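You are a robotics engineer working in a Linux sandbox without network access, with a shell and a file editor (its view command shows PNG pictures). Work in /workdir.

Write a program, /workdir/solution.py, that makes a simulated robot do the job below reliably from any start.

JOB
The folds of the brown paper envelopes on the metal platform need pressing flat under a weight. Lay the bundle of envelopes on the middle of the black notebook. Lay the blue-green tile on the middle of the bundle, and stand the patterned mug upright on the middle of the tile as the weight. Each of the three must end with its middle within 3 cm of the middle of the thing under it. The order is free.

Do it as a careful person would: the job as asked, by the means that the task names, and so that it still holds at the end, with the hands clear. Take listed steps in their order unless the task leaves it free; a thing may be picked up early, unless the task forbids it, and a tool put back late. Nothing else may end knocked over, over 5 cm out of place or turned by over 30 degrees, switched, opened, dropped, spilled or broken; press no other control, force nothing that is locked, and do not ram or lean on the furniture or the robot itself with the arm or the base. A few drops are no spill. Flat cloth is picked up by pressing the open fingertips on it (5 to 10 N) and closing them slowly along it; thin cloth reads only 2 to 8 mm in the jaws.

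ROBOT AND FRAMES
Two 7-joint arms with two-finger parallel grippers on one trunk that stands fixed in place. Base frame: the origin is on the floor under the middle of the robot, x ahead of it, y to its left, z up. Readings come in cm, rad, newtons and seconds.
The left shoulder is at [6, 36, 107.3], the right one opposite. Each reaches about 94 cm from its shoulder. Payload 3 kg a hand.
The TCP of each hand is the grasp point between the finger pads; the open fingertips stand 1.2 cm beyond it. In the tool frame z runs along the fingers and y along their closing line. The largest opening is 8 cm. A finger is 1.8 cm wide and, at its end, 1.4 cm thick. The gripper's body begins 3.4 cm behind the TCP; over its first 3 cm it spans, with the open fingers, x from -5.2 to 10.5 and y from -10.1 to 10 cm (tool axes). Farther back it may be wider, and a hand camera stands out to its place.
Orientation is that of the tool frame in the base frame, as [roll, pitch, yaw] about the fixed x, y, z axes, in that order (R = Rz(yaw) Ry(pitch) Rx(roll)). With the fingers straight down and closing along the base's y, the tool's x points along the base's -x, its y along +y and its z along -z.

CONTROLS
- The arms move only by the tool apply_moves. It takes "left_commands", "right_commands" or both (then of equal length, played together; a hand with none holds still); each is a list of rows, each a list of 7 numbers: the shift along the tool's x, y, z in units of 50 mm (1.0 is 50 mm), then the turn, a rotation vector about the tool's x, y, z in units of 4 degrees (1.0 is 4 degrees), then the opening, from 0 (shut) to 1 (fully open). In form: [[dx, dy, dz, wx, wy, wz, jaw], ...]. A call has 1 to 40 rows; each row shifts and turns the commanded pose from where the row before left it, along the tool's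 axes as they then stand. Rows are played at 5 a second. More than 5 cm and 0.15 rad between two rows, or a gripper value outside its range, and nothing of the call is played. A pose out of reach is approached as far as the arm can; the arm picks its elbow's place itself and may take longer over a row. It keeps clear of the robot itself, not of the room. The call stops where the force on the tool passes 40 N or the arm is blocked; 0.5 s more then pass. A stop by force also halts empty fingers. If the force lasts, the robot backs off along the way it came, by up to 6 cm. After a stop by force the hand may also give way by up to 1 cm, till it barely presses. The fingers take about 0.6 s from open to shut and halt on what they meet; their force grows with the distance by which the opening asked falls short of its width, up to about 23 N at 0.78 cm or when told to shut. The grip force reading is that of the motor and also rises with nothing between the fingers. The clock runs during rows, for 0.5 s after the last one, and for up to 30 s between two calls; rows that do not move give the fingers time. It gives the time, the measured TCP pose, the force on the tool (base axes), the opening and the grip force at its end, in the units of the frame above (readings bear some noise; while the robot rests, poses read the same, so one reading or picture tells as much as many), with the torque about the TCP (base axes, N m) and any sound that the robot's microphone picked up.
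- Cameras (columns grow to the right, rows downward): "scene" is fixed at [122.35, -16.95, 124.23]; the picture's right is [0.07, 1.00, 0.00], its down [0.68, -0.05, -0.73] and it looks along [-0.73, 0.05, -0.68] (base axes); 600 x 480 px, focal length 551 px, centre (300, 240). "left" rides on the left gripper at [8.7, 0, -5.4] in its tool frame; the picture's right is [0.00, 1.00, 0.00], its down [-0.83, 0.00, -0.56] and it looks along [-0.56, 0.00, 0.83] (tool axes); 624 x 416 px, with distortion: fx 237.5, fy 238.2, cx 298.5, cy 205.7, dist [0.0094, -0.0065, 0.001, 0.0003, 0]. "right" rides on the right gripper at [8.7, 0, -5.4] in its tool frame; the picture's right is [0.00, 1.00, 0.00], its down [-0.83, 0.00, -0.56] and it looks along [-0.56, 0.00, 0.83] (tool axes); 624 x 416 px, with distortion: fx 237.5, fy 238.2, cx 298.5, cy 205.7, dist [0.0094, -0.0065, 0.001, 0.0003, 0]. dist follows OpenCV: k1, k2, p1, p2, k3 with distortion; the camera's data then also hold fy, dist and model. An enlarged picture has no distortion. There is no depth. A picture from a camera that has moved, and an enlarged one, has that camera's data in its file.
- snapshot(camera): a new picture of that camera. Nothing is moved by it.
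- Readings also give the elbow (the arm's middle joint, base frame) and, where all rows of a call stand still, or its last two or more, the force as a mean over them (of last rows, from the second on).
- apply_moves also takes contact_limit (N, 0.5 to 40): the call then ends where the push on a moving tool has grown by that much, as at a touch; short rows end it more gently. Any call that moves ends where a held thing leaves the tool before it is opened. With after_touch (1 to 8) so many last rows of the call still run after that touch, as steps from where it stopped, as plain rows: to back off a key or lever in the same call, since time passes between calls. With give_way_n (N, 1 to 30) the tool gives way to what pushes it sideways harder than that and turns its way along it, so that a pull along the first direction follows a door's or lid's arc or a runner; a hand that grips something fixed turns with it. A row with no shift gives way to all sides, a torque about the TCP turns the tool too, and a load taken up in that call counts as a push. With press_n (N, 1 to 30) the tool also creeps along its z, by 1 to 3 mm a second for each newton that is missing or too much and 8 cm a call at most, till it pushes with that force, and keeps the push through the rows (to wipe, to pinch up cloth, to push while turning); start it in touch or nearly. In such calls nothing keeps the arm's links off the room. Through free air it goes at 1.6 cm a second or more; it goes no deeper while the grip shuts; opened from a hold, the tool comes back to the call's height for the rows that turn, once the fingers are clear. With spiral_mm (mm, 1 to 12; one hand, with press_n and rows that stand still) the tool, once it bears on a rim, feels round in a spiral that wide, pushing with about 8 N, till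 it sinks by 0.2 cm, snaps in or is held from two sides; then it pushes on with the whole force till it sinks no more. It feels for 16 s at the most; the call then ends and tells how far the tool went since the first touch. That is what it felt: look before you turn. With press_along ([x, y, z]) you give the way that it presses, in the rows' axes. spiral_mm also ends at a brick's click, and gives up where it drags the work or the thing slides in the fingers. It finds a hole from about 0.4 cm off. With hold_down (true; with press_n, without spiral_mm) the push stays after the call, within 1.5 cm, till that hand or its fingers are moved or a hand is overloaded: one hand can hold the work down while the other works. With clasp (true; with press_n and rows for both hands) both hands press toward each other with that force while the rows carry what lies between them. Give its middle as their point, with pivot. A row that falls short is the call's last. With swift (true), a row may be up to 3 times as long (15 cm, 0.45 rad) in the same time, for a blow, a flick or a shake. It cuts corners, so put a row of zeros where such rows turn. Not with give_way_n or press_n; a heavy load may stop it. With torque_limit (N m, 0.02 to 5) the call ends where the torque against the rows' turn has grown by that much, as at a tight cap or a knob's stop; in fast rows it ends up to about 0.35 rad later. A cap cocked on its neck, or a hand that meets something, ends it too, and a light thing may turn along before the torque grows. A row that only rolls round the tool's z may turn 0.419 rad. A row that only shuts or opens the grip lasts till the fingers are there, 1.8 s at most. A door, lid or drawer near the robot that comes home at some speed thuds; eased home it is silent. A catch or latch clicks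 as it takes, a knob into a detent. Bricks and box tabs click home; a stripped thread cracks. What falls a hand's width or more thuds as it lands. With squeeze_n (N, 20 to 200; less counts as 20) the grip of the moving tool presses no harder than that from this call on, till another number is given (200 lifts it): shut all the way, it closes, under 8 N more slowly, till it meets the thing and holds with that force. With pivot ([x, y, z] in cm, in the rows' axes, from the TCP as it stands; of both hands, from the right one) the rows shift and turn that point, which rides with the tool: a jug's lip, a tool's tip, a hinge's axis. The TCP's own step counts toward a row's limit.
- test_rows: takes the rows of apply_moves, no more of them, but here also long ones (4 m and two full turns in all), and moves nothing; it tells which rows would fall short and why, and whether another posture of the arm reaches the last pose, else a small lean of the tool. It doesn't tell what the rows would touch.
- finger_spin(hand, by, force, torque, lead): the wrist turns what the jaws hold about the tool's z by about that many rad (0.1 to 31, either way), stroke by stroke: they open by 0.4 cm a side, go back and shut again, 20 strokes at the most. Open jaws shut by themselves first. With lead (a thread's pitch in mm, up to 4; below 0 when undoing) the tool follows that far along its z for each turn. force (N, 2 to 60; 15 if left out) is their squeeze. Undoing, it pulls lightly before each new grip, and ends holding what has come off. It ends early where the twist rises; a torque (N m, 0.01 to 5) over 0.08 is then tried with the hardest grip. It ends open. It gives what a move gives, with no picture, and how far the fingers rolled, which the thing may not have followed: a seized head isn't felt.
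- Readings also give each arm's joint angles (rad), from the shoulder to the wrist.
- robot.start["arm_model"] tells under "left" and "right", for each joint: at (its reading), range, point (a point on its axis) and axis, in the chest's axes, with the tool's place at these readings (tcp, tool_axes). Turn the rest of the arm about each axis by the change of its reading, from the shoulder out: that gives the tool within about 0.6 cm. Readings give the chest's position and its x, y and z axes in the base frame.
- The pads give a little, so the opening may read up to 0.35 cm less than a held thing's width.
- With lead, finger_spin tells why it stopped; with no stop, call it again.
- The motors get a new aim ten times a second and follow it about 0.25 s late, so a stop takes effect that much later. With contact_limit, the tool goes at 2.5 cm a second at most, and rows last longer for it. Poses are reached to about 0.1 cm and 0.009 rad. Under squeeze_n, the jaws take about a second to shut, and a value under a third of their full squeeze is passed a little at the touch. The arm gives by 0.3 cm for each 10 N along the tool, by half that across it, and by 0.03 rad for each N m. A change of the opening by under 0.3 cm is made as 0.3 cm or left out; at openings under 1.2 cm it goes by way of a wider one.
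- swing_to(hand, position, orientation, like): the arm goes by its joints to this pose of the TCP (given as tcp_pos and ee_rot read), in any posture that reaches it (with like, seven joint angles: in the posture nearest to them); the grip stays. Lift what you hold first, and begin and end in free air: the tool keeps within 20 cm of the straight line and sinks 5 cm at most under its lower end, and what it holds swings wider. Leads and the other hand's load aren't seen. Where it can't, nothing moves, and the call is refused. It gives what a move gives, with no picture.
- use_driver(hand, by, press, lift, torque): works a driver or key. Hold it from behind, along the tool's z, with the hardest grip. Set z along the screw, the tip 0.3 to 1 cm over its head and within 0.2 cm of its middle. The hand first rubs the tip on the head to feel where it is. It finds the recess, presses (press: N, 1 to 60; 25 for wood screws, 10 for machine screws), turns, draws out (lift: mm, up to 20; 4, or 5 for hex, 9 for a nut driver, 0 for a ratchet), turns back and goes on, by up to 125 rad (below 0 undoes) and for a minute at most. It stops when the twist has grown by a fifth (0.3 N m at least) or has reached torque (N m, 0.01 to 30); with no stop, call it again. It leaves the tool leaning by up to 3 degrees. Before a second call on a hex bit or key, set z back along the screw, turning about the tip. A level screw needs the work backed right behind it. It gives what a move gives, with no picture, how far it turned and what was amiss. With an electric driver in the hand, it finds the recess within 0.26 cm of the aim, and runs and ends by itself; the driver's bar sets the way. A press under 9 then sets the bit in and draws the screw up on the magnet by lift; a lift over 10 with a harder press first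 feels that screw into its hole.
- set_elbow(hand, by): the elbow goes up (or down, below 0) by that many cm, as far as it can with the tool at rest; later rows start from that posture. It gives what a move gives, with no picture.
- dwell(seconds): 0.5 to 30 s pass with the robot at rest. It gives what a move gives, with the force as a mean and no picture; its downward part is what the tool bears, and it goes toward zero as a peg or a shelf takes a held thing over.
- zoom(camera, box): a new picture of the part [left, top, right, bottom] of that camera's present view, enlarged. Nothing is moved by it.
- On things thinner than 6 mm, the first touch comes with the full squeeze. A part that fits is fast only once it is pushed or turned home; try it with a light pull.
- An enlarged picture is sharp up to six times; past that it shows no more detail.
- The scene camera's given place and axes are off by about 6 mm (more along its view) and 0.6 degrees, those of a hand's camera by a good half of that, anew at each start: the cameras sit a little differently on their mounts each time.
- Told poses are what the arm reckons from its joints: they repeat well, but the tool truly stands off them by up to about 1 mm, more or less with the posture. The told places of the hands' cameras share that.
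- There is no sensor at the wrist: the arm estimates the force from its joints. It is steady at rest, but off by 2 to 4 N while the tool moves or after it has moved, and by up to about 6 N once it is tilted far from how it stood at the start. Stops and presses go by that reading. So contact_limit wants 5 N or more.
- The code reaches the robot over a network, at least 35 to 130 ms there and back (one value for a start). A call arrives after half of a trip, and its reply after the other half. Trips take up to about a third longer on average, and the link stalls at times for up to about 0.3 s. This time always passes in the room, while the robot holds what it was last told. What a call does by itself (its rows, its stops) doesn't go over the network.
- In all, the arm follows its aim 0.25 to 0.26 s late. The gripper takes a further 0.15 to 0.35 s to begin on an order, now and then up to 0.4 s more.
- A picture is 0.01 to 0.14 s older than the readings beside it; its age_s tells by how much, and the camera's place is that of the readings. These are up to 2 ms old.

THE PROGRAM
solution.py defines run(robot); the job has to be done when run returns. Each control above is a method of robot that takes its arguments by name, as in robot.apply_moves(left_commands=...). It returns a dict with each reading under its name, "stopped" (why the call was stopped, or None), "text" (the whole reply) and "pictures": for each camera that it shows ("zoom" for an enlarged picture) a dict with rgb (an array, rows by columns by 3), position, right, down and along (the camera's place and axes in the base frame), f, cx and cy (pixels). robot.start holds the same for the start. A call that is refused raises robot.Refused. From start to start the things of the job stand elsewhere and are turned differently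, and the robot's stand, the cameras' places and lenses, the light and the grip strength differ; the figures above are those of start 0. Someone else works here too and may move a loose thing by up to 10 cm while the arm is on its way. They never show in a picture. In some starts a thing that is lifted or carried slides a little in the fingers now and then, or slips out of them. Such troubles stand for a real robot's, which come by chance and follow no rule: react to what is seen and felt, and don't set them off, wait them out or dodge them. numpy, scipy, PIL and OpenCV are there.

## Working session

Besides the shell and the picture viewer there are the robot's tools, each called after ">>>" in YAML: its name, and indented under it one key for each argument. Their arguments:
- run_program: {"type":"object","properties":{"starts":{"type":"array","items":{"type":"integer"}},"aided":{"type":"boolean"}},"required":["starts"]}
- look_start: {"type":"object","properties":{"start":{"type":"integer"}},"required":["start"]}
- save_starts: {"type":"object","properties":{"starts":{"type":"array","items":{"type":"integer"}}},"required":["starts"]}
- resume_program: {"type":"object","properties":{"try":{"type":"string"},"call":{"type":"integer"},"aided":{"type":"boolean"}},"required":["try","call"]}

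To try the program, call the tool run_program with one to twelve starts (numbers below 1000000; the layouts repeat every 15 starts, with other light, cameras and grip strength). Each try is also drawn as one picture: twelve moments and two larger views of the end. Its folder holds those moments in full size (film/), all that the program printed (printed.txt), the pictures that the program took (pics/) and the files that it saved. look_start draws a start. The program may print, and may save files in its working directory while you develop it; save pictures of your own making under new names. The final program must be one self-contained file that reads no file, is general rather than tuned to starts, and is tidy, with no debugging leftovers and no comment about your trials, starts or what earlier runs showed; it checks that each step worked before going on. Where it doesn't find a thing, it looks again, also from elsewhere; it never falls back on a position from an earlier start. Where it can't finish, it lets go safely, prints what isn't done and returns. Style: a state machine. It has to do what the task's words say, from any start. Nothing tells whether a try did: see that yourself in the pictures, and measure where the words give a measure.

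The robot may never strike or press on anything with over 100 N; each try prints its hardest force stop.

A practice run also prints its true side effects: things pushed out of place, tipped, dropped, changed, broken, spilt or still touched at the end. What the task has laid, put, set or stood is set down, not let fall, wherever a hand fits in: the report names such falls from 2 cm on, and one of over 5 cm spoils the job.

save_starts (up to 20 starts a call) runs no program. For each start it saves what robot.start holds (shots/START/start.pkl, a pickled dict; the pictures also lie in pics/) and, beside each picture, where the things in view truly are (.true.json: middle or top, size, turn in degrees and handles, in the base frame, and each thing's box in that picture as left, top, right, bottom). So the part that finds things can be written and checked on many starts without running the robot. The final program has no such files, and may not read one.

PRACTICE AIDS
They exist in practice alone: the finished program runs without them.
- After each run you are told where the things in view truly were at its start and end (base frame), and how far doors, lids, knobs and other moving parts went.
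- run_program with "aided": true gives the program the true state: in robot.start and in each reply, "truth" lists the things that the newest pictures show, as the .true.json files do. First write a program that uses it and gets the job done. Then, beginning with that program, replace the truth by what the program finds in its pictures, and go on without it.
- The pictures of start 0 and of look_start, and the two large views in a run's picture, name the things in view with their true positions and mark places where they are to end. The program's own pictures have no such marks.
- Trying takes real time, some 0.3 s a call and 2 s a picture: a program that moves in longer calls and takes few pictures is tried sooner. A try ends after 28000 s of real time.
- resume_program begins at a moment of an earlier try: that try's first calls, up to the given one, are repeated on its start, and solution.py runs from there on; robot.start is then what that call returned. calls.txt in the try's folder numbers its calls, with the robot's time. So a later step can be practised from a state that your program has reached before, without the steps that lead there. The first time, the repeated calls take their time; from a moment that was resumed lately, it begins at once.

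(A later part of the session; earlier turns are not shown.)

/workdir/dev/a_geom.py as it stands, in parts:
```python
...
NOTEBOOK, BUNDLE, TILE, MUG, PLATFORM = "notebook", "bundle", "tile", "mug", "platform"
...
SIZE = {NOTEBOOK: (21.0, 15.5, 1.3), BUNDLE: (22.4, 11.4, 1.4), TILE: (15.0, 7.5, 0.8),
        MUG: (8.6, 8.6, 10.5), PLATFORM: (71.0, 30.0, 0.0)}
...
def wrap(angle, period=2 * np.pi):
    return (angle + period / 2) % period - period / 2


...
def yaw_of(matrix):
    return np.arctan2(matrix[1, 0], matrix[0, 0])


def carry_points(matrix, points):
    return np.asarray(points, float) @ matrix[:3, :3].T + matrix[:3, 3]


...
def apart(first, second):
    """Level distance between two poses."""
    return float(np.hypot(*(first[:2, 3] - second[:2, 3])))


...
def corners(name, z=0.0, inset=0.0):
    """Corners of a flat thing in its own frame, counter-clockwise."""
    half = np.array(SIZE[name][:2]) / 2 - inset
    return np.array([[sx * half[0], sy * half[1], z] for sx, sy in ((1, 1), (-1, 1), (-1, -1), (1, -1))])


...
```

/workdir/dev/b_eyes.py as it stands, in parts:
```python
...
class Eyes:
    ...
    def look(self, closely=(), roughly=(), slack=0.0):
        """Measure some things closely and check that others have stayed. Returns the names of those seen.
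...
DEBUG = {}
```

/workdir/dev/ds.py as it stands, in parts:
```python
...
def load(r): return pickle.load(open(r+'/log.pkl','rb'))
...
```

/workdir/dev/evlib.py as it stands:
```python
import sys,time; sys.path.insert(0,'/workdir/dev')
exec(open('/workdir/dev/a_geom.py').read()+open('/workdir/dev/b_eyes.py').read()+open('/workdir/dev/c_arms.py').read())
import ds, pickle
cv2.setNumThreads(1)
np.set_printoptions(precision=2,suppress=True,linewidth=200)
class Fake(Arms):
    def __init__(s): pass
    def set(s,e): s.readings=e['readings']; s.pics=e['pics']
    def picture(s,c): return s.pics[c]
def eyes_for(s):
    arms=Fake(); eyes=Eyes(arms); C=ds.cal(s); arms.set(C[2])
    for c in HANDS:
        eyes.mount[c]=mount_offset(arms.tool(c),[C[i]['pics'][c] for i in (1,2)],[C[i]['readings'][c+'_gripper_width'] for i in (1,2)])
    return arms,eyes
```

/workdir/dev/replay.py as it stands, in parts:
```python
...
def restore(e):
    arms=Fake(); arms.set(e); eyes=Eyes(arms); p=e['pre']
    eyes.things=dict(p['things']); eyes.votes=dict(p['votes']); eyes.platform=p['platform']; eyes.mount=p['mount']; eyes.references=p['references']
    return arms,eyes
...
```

View /workdir/tmp/m1.png

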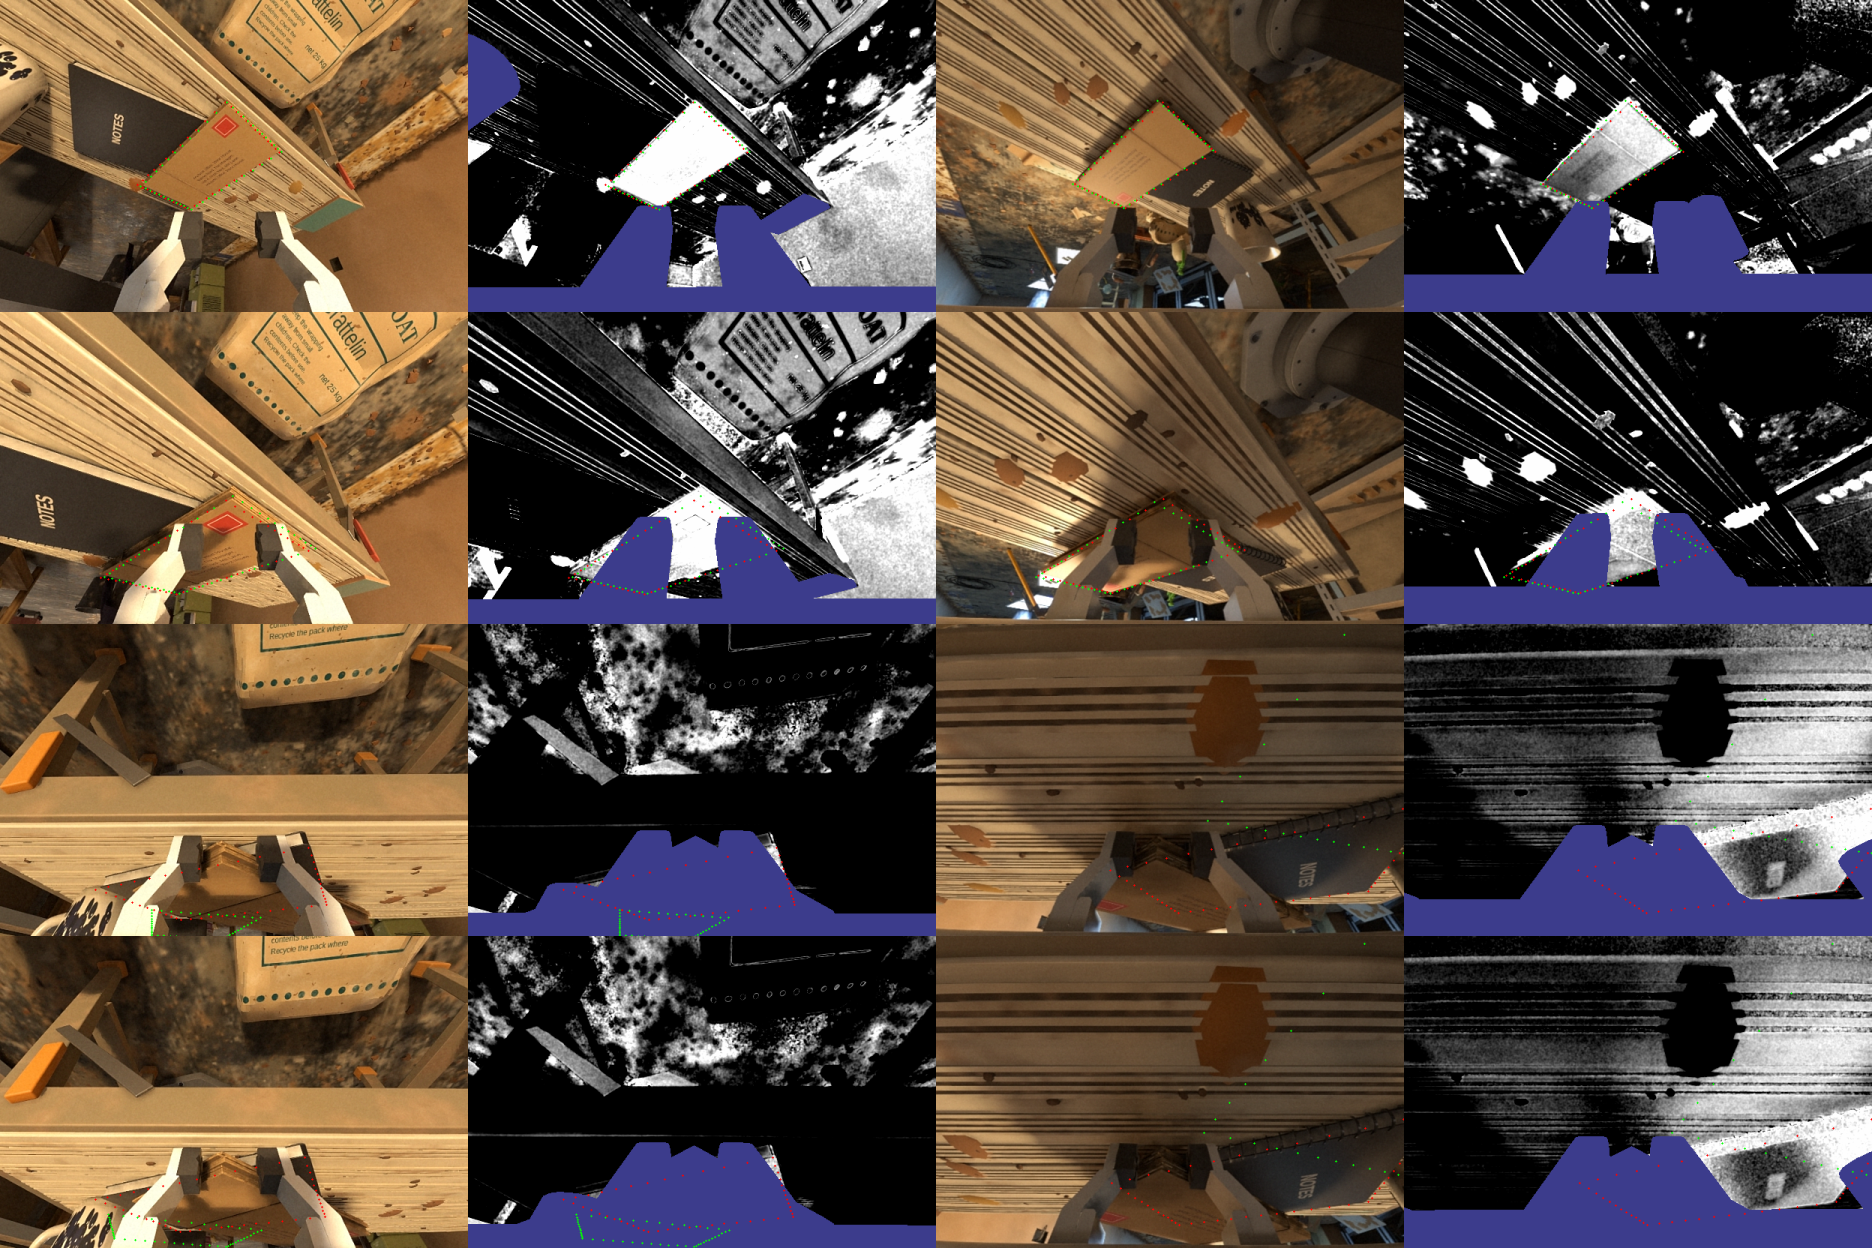

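```bash
cd /workdir/dev; export OMP_NUM_THREADS=1 OPENBLAS_NUM_THREADS=1; cat > ev7.py <<'E'
# errors of the estimate at each hover stage (aided runs)
exec(open('/workdir/dev/replay.py').read().split("if __name__")[0])
import collections
R=collections.defaultdict(list)
for r in sorted(glob.glob('/workdir/runs/0[12]*')):
    if r[14:17]<'018' or not glob.glob(r+'/log.pkl'): continue
    L=ds.load(r); k=0
    for i,e in enumerate(L):
        k=k+1 if e['state']=='approach' else 0
        names=[n for n in e['closely'] if n in (BUNDLE,TILE)]
        for n in names:
            if n not in e['truth'] or (k==0 and e['state']!='survey'): continue
            t=e['truth'][n]; T=e['things'][n]; d=(carry_points(T,(0,0,SIZE[n][2]/2))-t['centre'])[:2]; dy=wrap(yaw_of(T)-np.radians(t['yaw']),np.pi)
            worst=max(np.linalg.norm(d+dy*np.array([-c[1],c[0]])) for c in (corners(n)@T[:3,:3].T))
            if worst<3: R[n,'flat' if t['centre'][2]<57.6 else 'tilted' if t['tilt']>1.5 else 'raised',k].append(worst)
for k in sorted(R): print(k,len(R[k]),np.percentile(R[k],[50,90,100]).round(2))
E
python ev7.py
cat > ev8.py <<'E'
# moved / stayed decisions in rough and hover looks
exec(open('/workdir/dev/replay.py').read().split("if __name__")[0])
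from multiprocessing import Pool
def one(r):
    L=ds.load(r); out=[]
    for i,e in enumerate(L):
        if e['state'] not in('carry','approach') or 'roughly' not in e: continue
        names=[n for n in e['names'] if n!=MUG]
        if not names: continue
        arms,eyes=restore(e); before=dict(eyes.things); DEBUG.clear()
        eyes.look([n for n in e['closely'] if n!=MUG],[n for n in e['roughly'] if n!=MUG],e['slack'])
        nxt=next((f for f in L[i:] if f['state']=='survey'),None)
        for n in names:
            if n in DEBUG and nxt:
                true=np.array(e['truth'][n]['centre'][:2]) if n in e['truth'] else nxt['things'][n][:2,3] if e['state']=='carry' else None
                if true is not None: out.append((r[14:],i,e['state'],n,DEBUG[n],np.linalg.norm(true-before[n][:2,3]),apart(before[n],eyes.things[n])))
    return out
if __name__=='__main__':
    runs=[r for r in sorted(glob.glob('/workdir/runs/0[12]*')) if r[14:17]>='018' and glob.glob(r+'/log.pkl')]
    with Pool(2) as p: out=sum(p.map(one,runs,1),[])
    pickle.dump(out,open('/workdir/tmp/ev8.pkl','wb'))
    print(len(out))
    for o in out:
        d=o[4]
        if o[5]>2 or (d[6]>2.5 and d[0]>0.07 and d[4]-max(d[5],5*d[5])>0.0): print(o[:4],d.round(2),'true %.1f said %.1f'%o[5:])
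E
python ev8.py
```

```text
('bundle', 'flat', 0) 84 [0.21 0.4  0.69]
('bundle', 'flat', 1) 50 [0.23 0.36 0.45]
('bundle', 'flat', 2) 50 [0.22 0.34 1.36]
('bundle', 'flat', 3) 48 [0.23 0.45 0.58]
('bundle', 'flat', 4) 44 [0.24 0.45 0.6 ]
('bundle', 'raised', 0) 268 [0.34 0.54 0.99]
('bundle', 'raised', 1) 24 [0.28 0.46 0.64]
('bundle', 'raised', 2) 22 [0.46 0.87 1.05]
('bundle', 'raised', 3) 22 [1.07 1.42 1.89]
('bundle', 'raised', 4) 22 [1.22 1.57 2.03]
('bundle', 'tilted', 0) 19 [0.42 1.17 1.18]
('bundle', 'tilted', 1) 19 [0.29 0.5  0.67]
('bundle', 'tilted', 2) 16 [0.25 0.45 0.66]
('bundle', 'tilted', 3) 16 [0.31 0.49 1.15]
('bundle', 'tilted', 4) 16 [0.35 0.5  1.21]
('tile', 'flat', 0) 200 [0.18 0.38 0.55]
('tile', 'flat', 1) 51 [0.15 0.25 0.32]
('tile', 'flat', 2) 51 [0.13 0.23 0.3 ]
('tile', 'flat', 3) 51 [0.11 0.25 1.36]
('tile', 'flat', 4) 48 [0.11 0.24 0.32]
('tile', 'raised', 0) 115 [0.2  0.34 0.68]
('tile', 'raised', 1) 15 [0.24 0.34 0.47]
('tile', 'raised', 2) 15 [0.26 0.36 0.88]
('tile', 'raised', 3) 15 [0.28 0.36 0.39]
('tile', 'raised', 4) 15 [0.29 0.45 0.97]
('tile', 'tilted', 0) 56 [0.21 0.37 0.94]
('tile', 'tilted', 1) 43 [0.21 0.4  0.49]
('tile', 'tilted', 2) 43 [0.2  0.33 0.85]
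('tile', 'tilted', 3) 43 [0.18 0.29 0.42]
('tile', 'tilted', 4) 43 [0.2  0.32 0.86]
1553
('018_start11', 8, 'carry', 'notebook') [ 0.23  0.25  0.21  0.28  0.   -0.02  4.12] true 0.2 said 0.0
('018_start12', 8, 'carry', 'notebook') [ 0.15  0.19  0.15  0.19  0.   -0.    3.58] true 0.3 said 0.0
('018_start12', 9, 'carry', 'notebook') [ 0.27  0.29  0.26  0.27  0.01 -0.    3.58] true 0.3 said 0.0
('018_start12', 10, 'carry', 'notebook') [0.24 0.25 0.23 0.24 0.01 0.   3.21] true 0.3 said 0.0
('018_start2', 10, 'carry', 'notebook') [0.26 0.28 0.26 0.28 0.   0.   4.85] true 0.2 said 0.0
('018_start2', 11, 'carry', 'notebook') [0.18 0.22 0.18 0.21 0.   0.   5.66] true 0.2 said 0.0
('018_start2', 57, 'carry', 'bundle') [0.82 0.91 0.61 0.72 0.24 0.02 3.09] true 0.4 said 0.0
('018_start3', 14, 'carry', 'notebook') [0.34 0.35 0.33 0.34 0.02 0.   3.42] true 0.3 said 0.0
('018_start5', 11, 'carry', 'notebook') [ 0.21  0.22  0.21  0.22  0.   -0.    7.61] true 0.1 said 0.0
('018_start8', 6, 'approach', 'bundle') [ 0.35  0.53  0.07  0.35  0.25 -0.03  7.67] true 8.4 said 8.4
('018_start8', 13, 'carry', 'notebook') [ 0.23  0.26  0.22  0.28  0.   -0.01  3.03] true 0.2 said 0.0
('018_start8', 14, 'carry', 'notebook') [ 0.2   0.22  0.2   0.23  0.   -0.    6.22] true 0.2 said 0.0
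('019_start0', 13, 'carry', 'notebook') [ 0.1   0.16  0.09  0.17  0.   -0.01  3.39] true 0.2 said 0.0
('019_start0', 15, 'carry', 'notebook') [ 0.2   0.22  0.19  0.21  0.01 -0.    3.55] true 0.2 said 0.0
('019_start0', 16, 'carry', 'notebook') [0.12 0.14 0.12 0.13 0.01 0.   3.55] true 0.2 said 0.0
('019_start13', 11, 'carry', 'notebook') [0.35 0.42 0.35 0.41 0.   0.   4.33] true 0.4 said 0.0
('019_start4', 9, 'carry', 'notebook') [0.1  0.1  0.09 0.09 0.01 0.   5.36] true 0.5 said 0.0
('019_start4', 10, 'carry', 'notebook') [0.09 0.1  0.08 0.08 0.01 0.   5.5 ] true 0.5 said 0.0
('019_start6', 9, 'carry', 'notebook') [0.21 0.24 0.2  0.24 0.   0.   2.62] true 0.2 said 0.0
('019_start7', 8, 'carry', 'notebook') [ 0.24  0.26  0.22  0.27  0.   -0.02  3.28] true 0.2 said 0.0
('019_start7', 10, 'carry', 'notebook') [0.27 0.3  0.26 0.29 0.01 0.   3.37] true 0.2 said 0.0
('019_start9', 9, 'carry', 'notebook') [ 0.28  0.3   0.27  0.32  0.   -0.01  4.12] true 0.4 said 0.0
('021_start17', 13, 'carry', 'notebook') [ 0.24  0.25  0.24  0.25  0.   -0.    4.  ] true 0.0 said 0.0
('021_start17', 14, 'carry', 'notebook') [0.19 0.22 0.19 0.21 0.   0.   8.95] true 0.0 said 0.0
('021_start24', 10, 'carry', 'notebook') [0.27 0.28 0.26 0.26 0.01 0.   4.44] true 0.1 said 0.0
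('021_start27', 17, 'carry', 'notebook') [0.15 0.19 0.14 0.19 0.   0.   3.77] true 0.0 said 0.0
('021_start27', 18, 'carry', 'notebook') [0.31 0.35 0.31 0.34 0.   0.   3.77] true 0.0 said 0.0
('021_start27', 20, 'carry', 'notebook') [0.2  0.23 0.19 0.22 0.   0.   3.29] true 0.0 said 0.0
('021_start30', 17, 'carry', 'notebook') [ 0.22  0.26  0.21  0.26  0.   -0.01  3.42] true 0.0 said 0.0
('021_start30', 18, 'carry', 'notebook') [ 0.23  0.25  0.22  0.24  0.01 -0.    2.52] true 0.0 said 0.0
('021_start30', 19, 'carry', 'notebook') [0.13 0.15 0.12 0.14 0.01 0.   8.03] true 0.0 said 0.0
('021_start31', 13, 'carry', 'notebook') [ 0.2   0.22  0.19  0.23  0.   -0.01  3.35] true 0.1 said 0.0
('021_start31', 15, 'carry', 'notebook') [ 0.27  0.29  0.25  0.28  0.01 -0.    2.58] true 0.1 said 0.0
('021_start31', 16, 'carry', 'notebook') [0.21 0.24 0.19 0.22 0.01 0.   6.92] true 0.1 said 0.0
('021_start32', 9, 'carry', 'notebook') [ 0.15  0.18  0.15  0.19 -0.   -0.    3.64] true 0.1 said 0.0
('021_start33', 10, 'carry', 'notebook') [0.2  0.24 0.19 0.23 0.01 0.   7.19] true 0.1 said 0.0
('021_start34', 8, 'carry', 'notebook') [ 0.1   0.11  0.1   0.12 -0.   -0.01  3.21] true 0.2 said 0.0
('022_start30', 8, 'carry', 'notebook') [ 0.21  0.28  0.2   0.29  0.   -0.01  3.65] true 0.1 said 0.0
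('022_start30', 9, 'carry', 'notebook') [ 0.32  0.34  0.31  0.33  0.   -0.    2.75] true 0.1 said 0.0
('022_start30', 10, 'carry', 'notebook') [0.23 0.28 0.22 0.27 0.   0.   3.35] true 0.1 said 0.0
('022_start35', 9, 'carry', 'notebook') [ 0.22  0.24  0.22  0.22  0.01 -0.    3.34] true 0.1 said 0.0
('022_start35', 10, 'carry', 'notebook') [0.29 0.3  0.27 0.28 0.01 0.   4.78] true 0.1 said 0.0
('022_start35', 11, 'carry', 'notebook') [0.21 0.25 0.19 0.22 0.02 0.   6.41] true 0.1 said 0.0
('022_start36', 11, 'carry', 'notebook') [ 0.39  0.42  0.38  0.44  0.   -0.01  3.62] true 0.1 said 0.0
('022_start36', 13, 'carry', 'notebook') [ 0.23  0.28  0.23  0.29 -0.   -0.    6.39] true 0.1 said 0.0
('022_start37', 15, 'carry', 'notebook') [0.28 0.33 0.27 0.31 0.02 0.   3.32] true 0.0 said 0.0
('022_start39', 9, 'carry', 'notebook') [0.23 0.23 0.22 0.22 0.01 0.   3.72] true 0.1 said 0.0
('022_start40', 9, 'carry', 'notebook') [0.19 0.21 0.17 0.18 0.02 0.   3.06] true 0.1 said 0.0
('022_start41', 9, 'carry', 'notebook') [ 0.34  0.39  0.32  0.37  0.01 -0.    5.03] true 0.1 said 0.0
('022_start42', 8, 'carry', 'notebook') [0.14 0.2  0.14 0.19 0.   0.   3.93] true 0.1 said 0.0
('022_start42', 9, 'carry', 'notebook') [0.28 0.3  0.28 0.29 0.   0.   3.24] true 0.1 said 0.0
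('022_start42', 10, 'carry', 'notebook') [0.24 0.26 0.24 0.25 0.   0.   4.96] true 0.1 said 0.0
('022_start42', 11, 'carry', 'notebook') [0.18 0.22 0.17 0.21 0.   0.   4.16] true 0.1 said 0.0
('022_start43', 11, 'carry', 'notebook') [ 0.33  0.41  0.33  0.4   0.   -0.    5.08] true 0.0 said 0.0
('022_start44', 9, 'carry', 'notebook') [ 0.15  0.16  0.14  0.15  0.   -0.    3.99] true 0.2 said 0.0
('023_start0', 13, 'carry', 'notebook') [ 0.1   0.16  0.09  0.17  0.   -0.01  3.37] true 0.2 said 0.0
('023_start0', 14, 'carry', 'notebook') [ 0.23  0.25  0.22  0.24  0.   -0.    3.03] true 0.2 said 0.0
('023_start0', 15, 'carry', 'notebook') [ 0.17  0.19  0.16  0.17  0.01 -0.    2.54] true 0.2 said 0.0
('023_start0', 16, 'carry', 'notebook') [0.13 0.14 0.12 0.13 0.01 0.   6.84] true 0.2 said 0.0
('023_start1', 6, 'approach', 'bundle') [ 0.83  0.91  0.42  0.96  0.22 -0.19  3.9 ] true 5.3 said 5.3
('023_start1', 18, 'carry', 'notebook') [ 0.33  0.35  0.32  0.34  0.   -0.    3.54] true 0.1 said 0.0
('023_start1', 19, 'carry', 'notebook') [ 0.27  0.29  0.26  0.28  0.01 -0.    2.77] true 0.1 said 0.0
('023_start1', 20, 'carry', 'notebook') [0.18 0.2  0.17 0.18 0.01 0.   2.98] true 0.1 said 0.0
('023_start10', 5, 'approach', 'bundle') [ 0.87  0.93  0.39  0.92  0.38 -0.1   4.66] true 5.8 said 4.6
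('023_start11', 8, 'carry', 'notebook') [ 0.23  0.26  0.22  0.27  0.   -0.01  4.01] true 0.0 said 0.0
('023_start11', 9, 'carry', 'notebook') [ 0.34  0.41  0.34  0.41  0.   -0.    4.9 ] true 0.0 said 0.0
('023_start11', 14, 'approach', 'tile') [ 0.84  1.   -0.48  1.    0.73 -0.58  6.26] true 7.9 said 6.6
('023_start12', 8, 'carry', 'notebook') [0.16 0.2  0.16 0.2  0.   0.   3.64] true 0.2 said 0.0
('023_start12', 9, 'carry', 'notebook') [ 0.36  0.4   0.23  0.29  0.12 -0.01  5.12] true 4.8 said 4.7
('023_start12', 15, 'carry', 'notebook') [ 0.16  0.18  0.15  0.19 -0.   -0.    4.34] true 0.2 said 0.0
('023_start12', 16, 'carry', 'notebook') [ 0.37  0.4   0.37  0.4   0.   -0.    3.79] true 0.2 said 0.0
('023_start12', 17, 'carry', 'notebook') [ 0.32  0.35  0.32  0.34  0.   -0.    4.04] true 0.2 said 0.0
('023_start12', 18, 'carry', 'notebook') [0.22 0.27 0.21 0.25 0.01 0.   9.77] true 0.2 said 0.0
('023_start2', 6, 'approach', 'bundle') [ 0.36  0.44  0.13  0.34  0.17 -0.05  4.23] true 5.1 said 5.1
('023_start2', 19, 'carry', 'notebook') [ 0.3   0.32  0.3   0.33  0.   -0.    3.57] true 0.2 said 0.0
('023_start2', 20, 'carry', 'notebook') [ 0.19  0.22  0.19  0.22  0.   -0.    6.87] true 0.2 said 0.0
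('023_start3', 9, 'carry', 'notebook') [ 0.29  0.31  0.28  0.28  0.02 -0.    2.9 ] true 0.2 said 0.0
('023_start5', 10, 'carry', 'notebook') [0.24 0.25 0.24 0.24 0.   0.   3.5 ] true 0.1 said 0.0
('024_start0', 13, 'carry', 'notebook') [ 0.11  0.16  0.09  0.17  0.   -0.01  3.39] true 0.2 said 0.0
('024_start0', 20, 'carry', 'notebook') [0.2  0.24 0.19 0.22 0.01 0.   5.53] true 0.2 said 0.0
('024_start0', 26, 'carry', 'notebook') [0.2  0.23 0.2  0.21 0.01 0.   7.42] true 0.2 said 0.0
('024_start0', 30, 'approach', 'tile') [ 0.55  1.   -0.53  1.    0.51 -0.57  6.08] true 5.6 said 5.5
('024_start1', 15, 'carry', 'notebook') [0.17 0.19 0.16 0.17 0.01 0.   3.26] true 0.1 said 0.0
('024_start1', 39, 'carry', 'notebook') [ 0.08  0.28 -0.    0.14  0.06 -0.02 15.62] true 0.0 said 0.0
('024_start1', 40, 'carry', 'notebook') [ 0.12  0.26  0.02  0.13  0.1  -0.01 17.7 ] true 0.0 said 18.3
('024_start1', 46, 'carry', 'notebook') [ 0.09  0.29 -0.    0.14  0.08 -0.02 15.9 ] true 0.2 said 0.0
('024_start1', 47, 'carry', 'notebook') [ 0.12  0.26  0.02  0.13  0.09 -0.01 15.33] true 0.2 said 14.9
('024_start1', 53, 'carry', 'notebook') [ 0.08  0.26 -0.    0.13  0.07 -0.02 15.64] true 0.2 said 0.0
('024_start1', 54, 'carry', 'notebook') [ 0.12  0.25  0.01  0.12  0.09 -0.01 17.62] true 0.2 said 17.4
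('024_start1', 60, 'carry', 'notebook') [ 0.09  0.28 -0.    0.13  0.07 -0.02 15.91] true 0.0 said 0.0
('024_start1', 61, 'carry', 'notebook') [ 0.12  0.25  0.01  0.12  0.09 -0.01 15.31] true 0.0 said 13.5
('024_start1', 67, 'carry', 'notebook') [ 0.1   0.27 -0.    0.14  0.08 -0.02 15.79] true 0.0 said 0.0
('024_start1', 68, 'carry', 'notebook') [ 0.12  0.25  0.01  0.13  0.09 -0.02 15.29] true 0.0 said 14.3
('024_start1', 74, 'carry', 'notebook') [ 0.1   0.28 -0.    0.13  0.08 -0.02 12.65] true 0.0 said 0.0
('024_start1', 75, 'carry', 'notebook') [ 0.12  0.26  0.01  0.13  0.09 -0.02 14.79] true 0.0 said 14.2
('024_start1', 84, 'carry', 'notebook') [ 0.07  0.25 -0.01  0.13  0.06 -0.02 15.26] true 0.2 said 0.0
('024_start1', 85, 'carry', 'notebook') [ 0.1   0.24  0.01  0.12  0.08 -0.02 15.23] true 0.2 said 14.8
('024_start1', 94, 'carry', 'notebook') [ 0.1   0.26 -0.    0.14  0.08 -0.02 12.58] true 0.1 said 0.0
('024_start1', 95, 'carry', 'notebook') [ 0.11  0.25  0.01  0.12  0.09 -0.02 15.08] true 0.1 said 14.2
('024_start1', 105, 'carry', 'notebook') [ 0.09  0.23  0.01  0.13  0.07 -0.02 15.19] true 0.2 said 0.0
('024_start10', 23, 'carry', 'notebook') [ 0.26  0.31  0.24  0.27  0.02 -0.    6.74] true 0.7 said 0.0
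('024_start11', 8, 'carry', 'notebook') [ 0.23  0.26  0.21  0.27  0.   -0.01  4.3 ] true 0.1 said 0.0
('024_start11', 20, 'carry', 'notebook') [ 0.31  0.37  0.3   0.37  0.   -0.01  4.26] true 0.2 said 0.0
('024_start11', 30, 'approach', 'tile') [ 0.87  1.   -0.41  1.    0.74 -0.54  6.45] true 6.7 said 6.5
('024_start14', 6, 'approach', 'bundle') [ 0.29  0.46  0.09  0.32  0.19 -0.02  6.46] true 7.1 said 7.2
('024_start2', 20, 'carry', 'notebook') [ 0.22  0.27  0.21  0.28  0.   -0.    3.06] true 0.2 said 0.0
('024_start3', 5, 'approach', 'bundle') [ 0.7   0.92  0.4   0.91  0.25 -0.05  5.4 ] true 5.4 said 5.3
('024_start3', 12, 'carry', 'notebook') [ 0.23  0.24  0.2   0.28  0.   -0.02  4.7 ] true 0.2 said 0.0
('024_start3', 14, 'carry', 'notebook') [ 0.34  0.39  0.33  0.37  0.01 -0.    2.71] true 0.2 said 0.0
('024_start3', 31, 'carry', 'notebook') [ 0.28  0.34  0.25  0.36  0.01 -0.02  3.17] true 0.4 said 0.0
('024_start3', 32, 'carry', 'notebook') [ 0.16  0.19  0.14  0.17  0.02 -0.    6.52] true 0.4 said 0.0
('024_start5', 21, 'carry', 'notebook') [ 0.19  0.23  0.19  0.25  0.   -0.01  4.12] true 0.3 said 0.0
('024_start7', 8, 'carry', 'notebook') [ 0.24  0.25  0.22  0.27  0.   -0.01  3.28] true 0.2 said 0.0
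('024_start7', 10, 'carry', 'notebook') [ 0.38  0.43  0.37  0.42  0.   -0.    3.2 ] true 0.2 said 0.0
('024_start7', 40, 'carry', 'notebook') [ 0.29  0.44  0.29  0.46 -0.01 -0.01  3.84] true 0.2 said 0.0
```

```bash
cd /workdir/dev; wc -l *.py *.sh; cat build_debug.sh build_inject.sh summ.sh; cat a_geom.py
```

```text
   199 a_geom.py
    29 b_aided.py
   461 b_eyes.py
   127 c_arms.py
   217 d_plan.py
     5 ds.py
    34 e1.py
    12 e2.py
    15 e3.py
    20 e4.py
    31 e5.py
    30 e6.py
    38 e7.py
    26 e8.py
   367 e_job.py
    26 ev0.py
    13 ev1.py
    25 ev2.py
    26 ev3.py
    36 ev4.py
    15 ev5.py
    16 ev6.py
    16 ev7.py
    25 ev8.py
    14 evlib.py
    21 fk.py
    47 lib0.py
    12 moves.py
     6 pics.py
     7 plan0.py
    33 plan1.py
     7 plan2.py
    21 rep2.py
    26 rep3.py
    19 rep4.py
    13 rep5.py
    29 replay.py
    19 show.py
    16 showh.py
    16 slip0.py
     9 slip1.py
     8 tilt0.py
    35 v1.py
    19 v2.py
    42 v3.py
    35 v4.py
    13 v5.py
    20 vz.py
    15 y_inject.py
    73 z_debug.py
     1 build_aided.sh
     1 build_debug.sh
     1 build_inject.sh
     2 summ.sh
  2389 total
cd /workdir/dev; cat a_geom.py b_eyes.py c_arms.py d_plan.py e_job.py z_debug.py > ../solution.py; python -c "import ast;ast.parse(open('/workdir/solution.py').read())"
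cd /workdir/dev; (cat a_geom.py b_eyes.py c_arms.py d_plan.py e_job.py; echo "INJECT,COUNT,RANGE,DROP=$1"; cat y_inject.py z_debug.py) > ../solution.py; python -c "import ast;ast.parse(open('/workdir/solution.py').read())"
# summ.sh glob : one line per run
for r in /workdir/runs/$1; do echo "$(basename $r): $(grep -E '^\[' $r/trace.txt | sed -E 's/^\[([a-z_]+)\].*-> ([a-zA-Z_]+) ?([a-z]*)( \([^)]*\))? ?(SLIDE)?.*/\1>\2:\3\5/' | awk -F'[>:]' '{ if($1=="choose") printf "%s ", ($2=="approach"?"<"$3">":$2); else if($1=="find_handle") printf "H "; else if($1=="approach"&&$2=="withdraw") printf "A! "; else if($1=="grip"&&$2!="carry") printf "G! "; else if($2=="give_up") printf "GIVEUP "}') $(grep -m1 -A0 '^\[feel' $r/trace.txt | sed 's/.*z=/z=/')"; done
"""Stack the envelope bundle, the tile and the mug on the notebook.

The bundle is wider than the jaws, so both hands carry it by two opposite
corners. The tile is gripped across its width and the mug by its rim. Every
step is chosen from what the cameras show, so a step that failed is redone.

Lengths are in cm and angles in rad. A pose is a 4 x 4 matrix in the base
frame. A thing's own frame lies in the middle of its underside, with x along
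its length (for the mug: toward its handle).
"""
import itertools
from dataclasses import dataclass, field

import cv2
import numpy as np
from scipy import ndimage, optimize
from scipy.spatial.transform import Rotation

NOTEBOOK, BUNDLE, TILE, MUG, PLATFORM = "notebook", "bundle", "tile", "mug", "platform"
STACK = (NOTEBOOK, BUNDLE, TILE, MUG)
SIZE = {NOTEBOOK: (21.0, 15.5, 1.3), BUNDLE: (22.4, 11.4, 1.4), TILE: (15.0, 7.5, 0.8),
        MUG: (8.6, 8.6, 10.5), PLATFORM: (71.0, 30.0, 0.0)}
MUG_RADIUS, MUG_FOOT_RADIUS, HANDLE_REACH, HANDLE_WIDTH = 4.3, 3.3, 8.2, 1.4

HANDS = ("left", "right")
SIDE = {"left": 1, "right": -1}
SHOULDER = {hand: np.array([6.0, 36.0 * SIDE[hand], 107.3]) for hand in HANDS}
ARM_SPAN, WRIST_BACK, WRIST_OFFSET = 71.9, 20.7, 8.8
JAW_MAX, TIP, FINGER_HALF_WIDTH = 8.0, 1.2, 0.9
UP = np.array([0.0, 0.0, 1.0])


# ---------------------------------------------------------------- geometry

def wrap(angle, period=2 * np.pi):
    return (angle + period / 2) % period - period / 2


def pose(position=(0, 0, 0), roll=0.0, pitch=0.0, yaw=0.0):
    matrix = np.eye(4)
    matrix[:3, :3] = Rotation.from_euler("xyz", [roll, pitch, yaw]).as_matrix()
    matrix[:3, 3] = position
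    return matrix


def tool_down(position, heading, lean=0.0, roll=0.0):
    """Fingers down, the camera toward `heading`, the wrist leaning that way by `lean`."""
    return pose(position, np.pi + roll, lean, heading)


def shifted(matrix, shift):
    moved = matrix.copy()
    moved[:3, 3] += shift
    return moved


def yaw_of(matrix):
    return np.arctan2(matrix[1, 0], matrix[0, 0])


def carry_points(matrix, points):
    return np.asarray(points, float) @ matrix[:3, :3].T + matrix[:3, 3]


def local_points(matrix, points):
    return (np.asarray(points, float) - matrix[:3, 3]) @ matrix[:3, :3]


def turn_between(start, end):
    """The turn from one pose to another, as a rotation vector in the first one's axes."""
    return Rotation.from_matrix(start[:3, :3].T @ end[:3, :3]).as_rotvec()


def blend(start, end, share):
    matrix = shifted(start, share * (end[:3, 3] - start[:3, 3]))
    matrix[:3, :3] = start[:3, :3] @ Rotation.from_rotvec(share * turn_between(start, end)).as_matrix()
    return matrix


def apart(first, second):
    """Level distance between two poses."""
    return float(np.hypot(*(first[:2, 3] - second[:2, 3])))


def lattice(xs, ys, zs):
    return np.array(list(itertools.product(xs, ys, zs)), float)


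def circle(radius, z, count=24):
    angles = np.arange(count) * 2 * np.pi / count
    return np.stack([radius * np.cos(angles), radius * np.sin(angles), np.full(count, z)], 1)


def corners(name, z=0.0, inset=0.0):
    """Corners of a flat thing in its own frame, counter-clockwise."""
    half = np.array(SIZE[name][:2]) / 2 - inset
    return np.array([[sx * half[0], sy * half[1], z] for sx, sy in ((1, 1), (-1, 1), (-1, -1), (1, -1))])


def footprint(name, inset=0.0):
    return circle(MUG_FOOT_RADIUS - inset, 0.0, 12) if name == MUG else corners(name, 0.0, inset)


def handle_points():
    return lattice(np.linspace(MUG_RADIUS, HANDLE_REACH, 4), (-HANDLE_WIDTH / 2, HANDLE_WIDTH / 2), (2.5, 9.5))


def body_points(name):
    """Points along the lower outline of a thing, in its own frame."""
    if name == MUG:
        return np.vstack([circle(MUG_FOOT_RADIUS + 0.3, 0.0), circle(MUG_RADIUS, 3.0), handle_points()])
    ends = corners(name)
    return np.vstack([np.linspace(a, b, 12, endpoint=False) for a, b in zip(ends, np.roll(ends, -1, 0))])


def box_distance(points, half_length, half_width):
    """Signed level distance from a rectangle round the origin."""
    dx, dy = np.abs(points[..., 0]) - half_length, np.abs(points[..., 1]) - half_width
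    return np.hypot(np.maximum(dx, 0), np.maximum(dy, 0)) + np.minimum(np.maximum(dx, dy), 0)


def clearance(points, things):
    """Least level distance from the things, of those points that are low enough to meet them."""
    least = np.inf
    for name, place in things.items():
        length, width, height = SIZE[name]
        own = local_points(place, points)
        own = own[own[:, 2] < (height + 1.0 if name == MUG else height - 0.05)]
        if not len(own):
            continue
        if name == MUG:
            handle = box_distance(own - [HANDLE_REACH / 2, 0, 0], HANDLE_REACH / 2, HANDLE_WIDTH)
            distance = np.minimum(np.hypot(own[:, 0], own[:, 1]) - MUG_RADIUS, handle) - 0.5
        else:
            distance = box_distance(own, length / 2, width / 2)
        least = min(least, float(distance.min()))
    return least


def overlap(name, place, under, under_place):
    """The level polygon in which one thing lies over another; empty if it does not."""
    upper = carry_points(place, footprint(name, 0.5))[:, :2].astype(np.float32)
    lower = carry_points(under_place, footprint(under))[:, :2].astype(np.float32)
    area, polygon = cv2.intersectConvexConvex(upper, lower)
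    return polygon.reshape(-1, 2).astype(float) if area > 0 else np.zeros((0, 2))


def at_rest(name, x, y, yaw, things, platform_z, weight_at=(0, 0)):
    """The pose in which a thing rests at (x, y, yaw) on the platform and the things below it.

    Shifting its weight off its middle gives the other ways in which it may rest if it is about to tip.
    """
    level = pose((x, y, platform_z), yaw=yaw)
    props = [carry_points(level, footprint(name))]
    for under in STACK[:STACK.index(name)]:
        if under in things:
            spots = overlap(name, level, under, things[under])
            normal, top = things[under][:3, 2], carry_points(things[under], [0, 0, SIZE[under][2]])
            props.append(np.column_stack([spots, top[2] - (spots - top[:2]) @ normal[:2] / normal[2]]))
    props = local_points(level, np.vstack(props))
    if props[:, 2].max() < 0.1:
        return level
    planes = np.column_stack([np.ones(len(props)), props[:, :2]])
    lowest = optimize.linprog([1, *weight_at], A_ub=-planes, b_ub=-props[:, 2], bounds=(None, None))
    height, slope_x, slope_y = lowest.x
    return level @ pose((0, 0, height), roll=np.arctan(slope_y), pitch=-np.arctan(slope_x))


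def finger_points(opening, side):
    """Points on one finger in the tool frame; it thickens toward the gripper's body."""
    return np.array([[x, side * (opening / 2 + share * (1.4 + 0.35 * (TIP - z))), z]
                     for x in (-FINGER_HALF_WIDTH, 0, FINGER_HALF_WIDTH)
                     for share in (0, 0.5, 1) for z in (TIP, 0.6, 0.0, -1.0, -2.2, -3.4)])


GRIPPER_BODY = lattice(np.linspace(-3.2, 3.2, 5), np.linspace(-10.2, 10.2, 13), (-3.4, -7.0, -10.0))
GRIPPER_CAMERA = lattice(np.linspace(-5.3, 10.7, 10), (-2.2, 0, 2.2), (-3.4, -7.5))


def hand_points(opening):
    return np.vstack([finger_points(opening, 1), finger_points(opening, -1), GRIPPER_BODY, GRIPPER_CAMERA])


def easy_heading(hand, position):
    """The tool's heading at which the last wrist joint is in the middle of its range."""
    out = position - SHOULDER[hand]
    return np.arctan2(out[1], out[0]) + np.pi - SIDE[hand] * np.pi / 4


def reach_margin(hand, tool):
    """About how many cm a tool pose lies inside the arm's range."""
    to_shoulder = SHOULDER[hand] - (tool[:3, 3] - WRIST_BACK * tool[:3, 2])
    along = to_shoulder @ tool[:3, 2]
    across = np.linalg.norm(to_shoulder - along * tool[:3, 2])
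    stretch = ARM_SPAN - np.hypot(across - WRIST_OFFSET, along)
    twist = np.radians(145) - abs(wrap(yaw_of(tool) - easy_heading(hand, tool[:3, 3])))
    crowding = np.hypot(*to_shoulder[:2]) - 22.0
    return min(stretch, 10 * twist, crowding)
```

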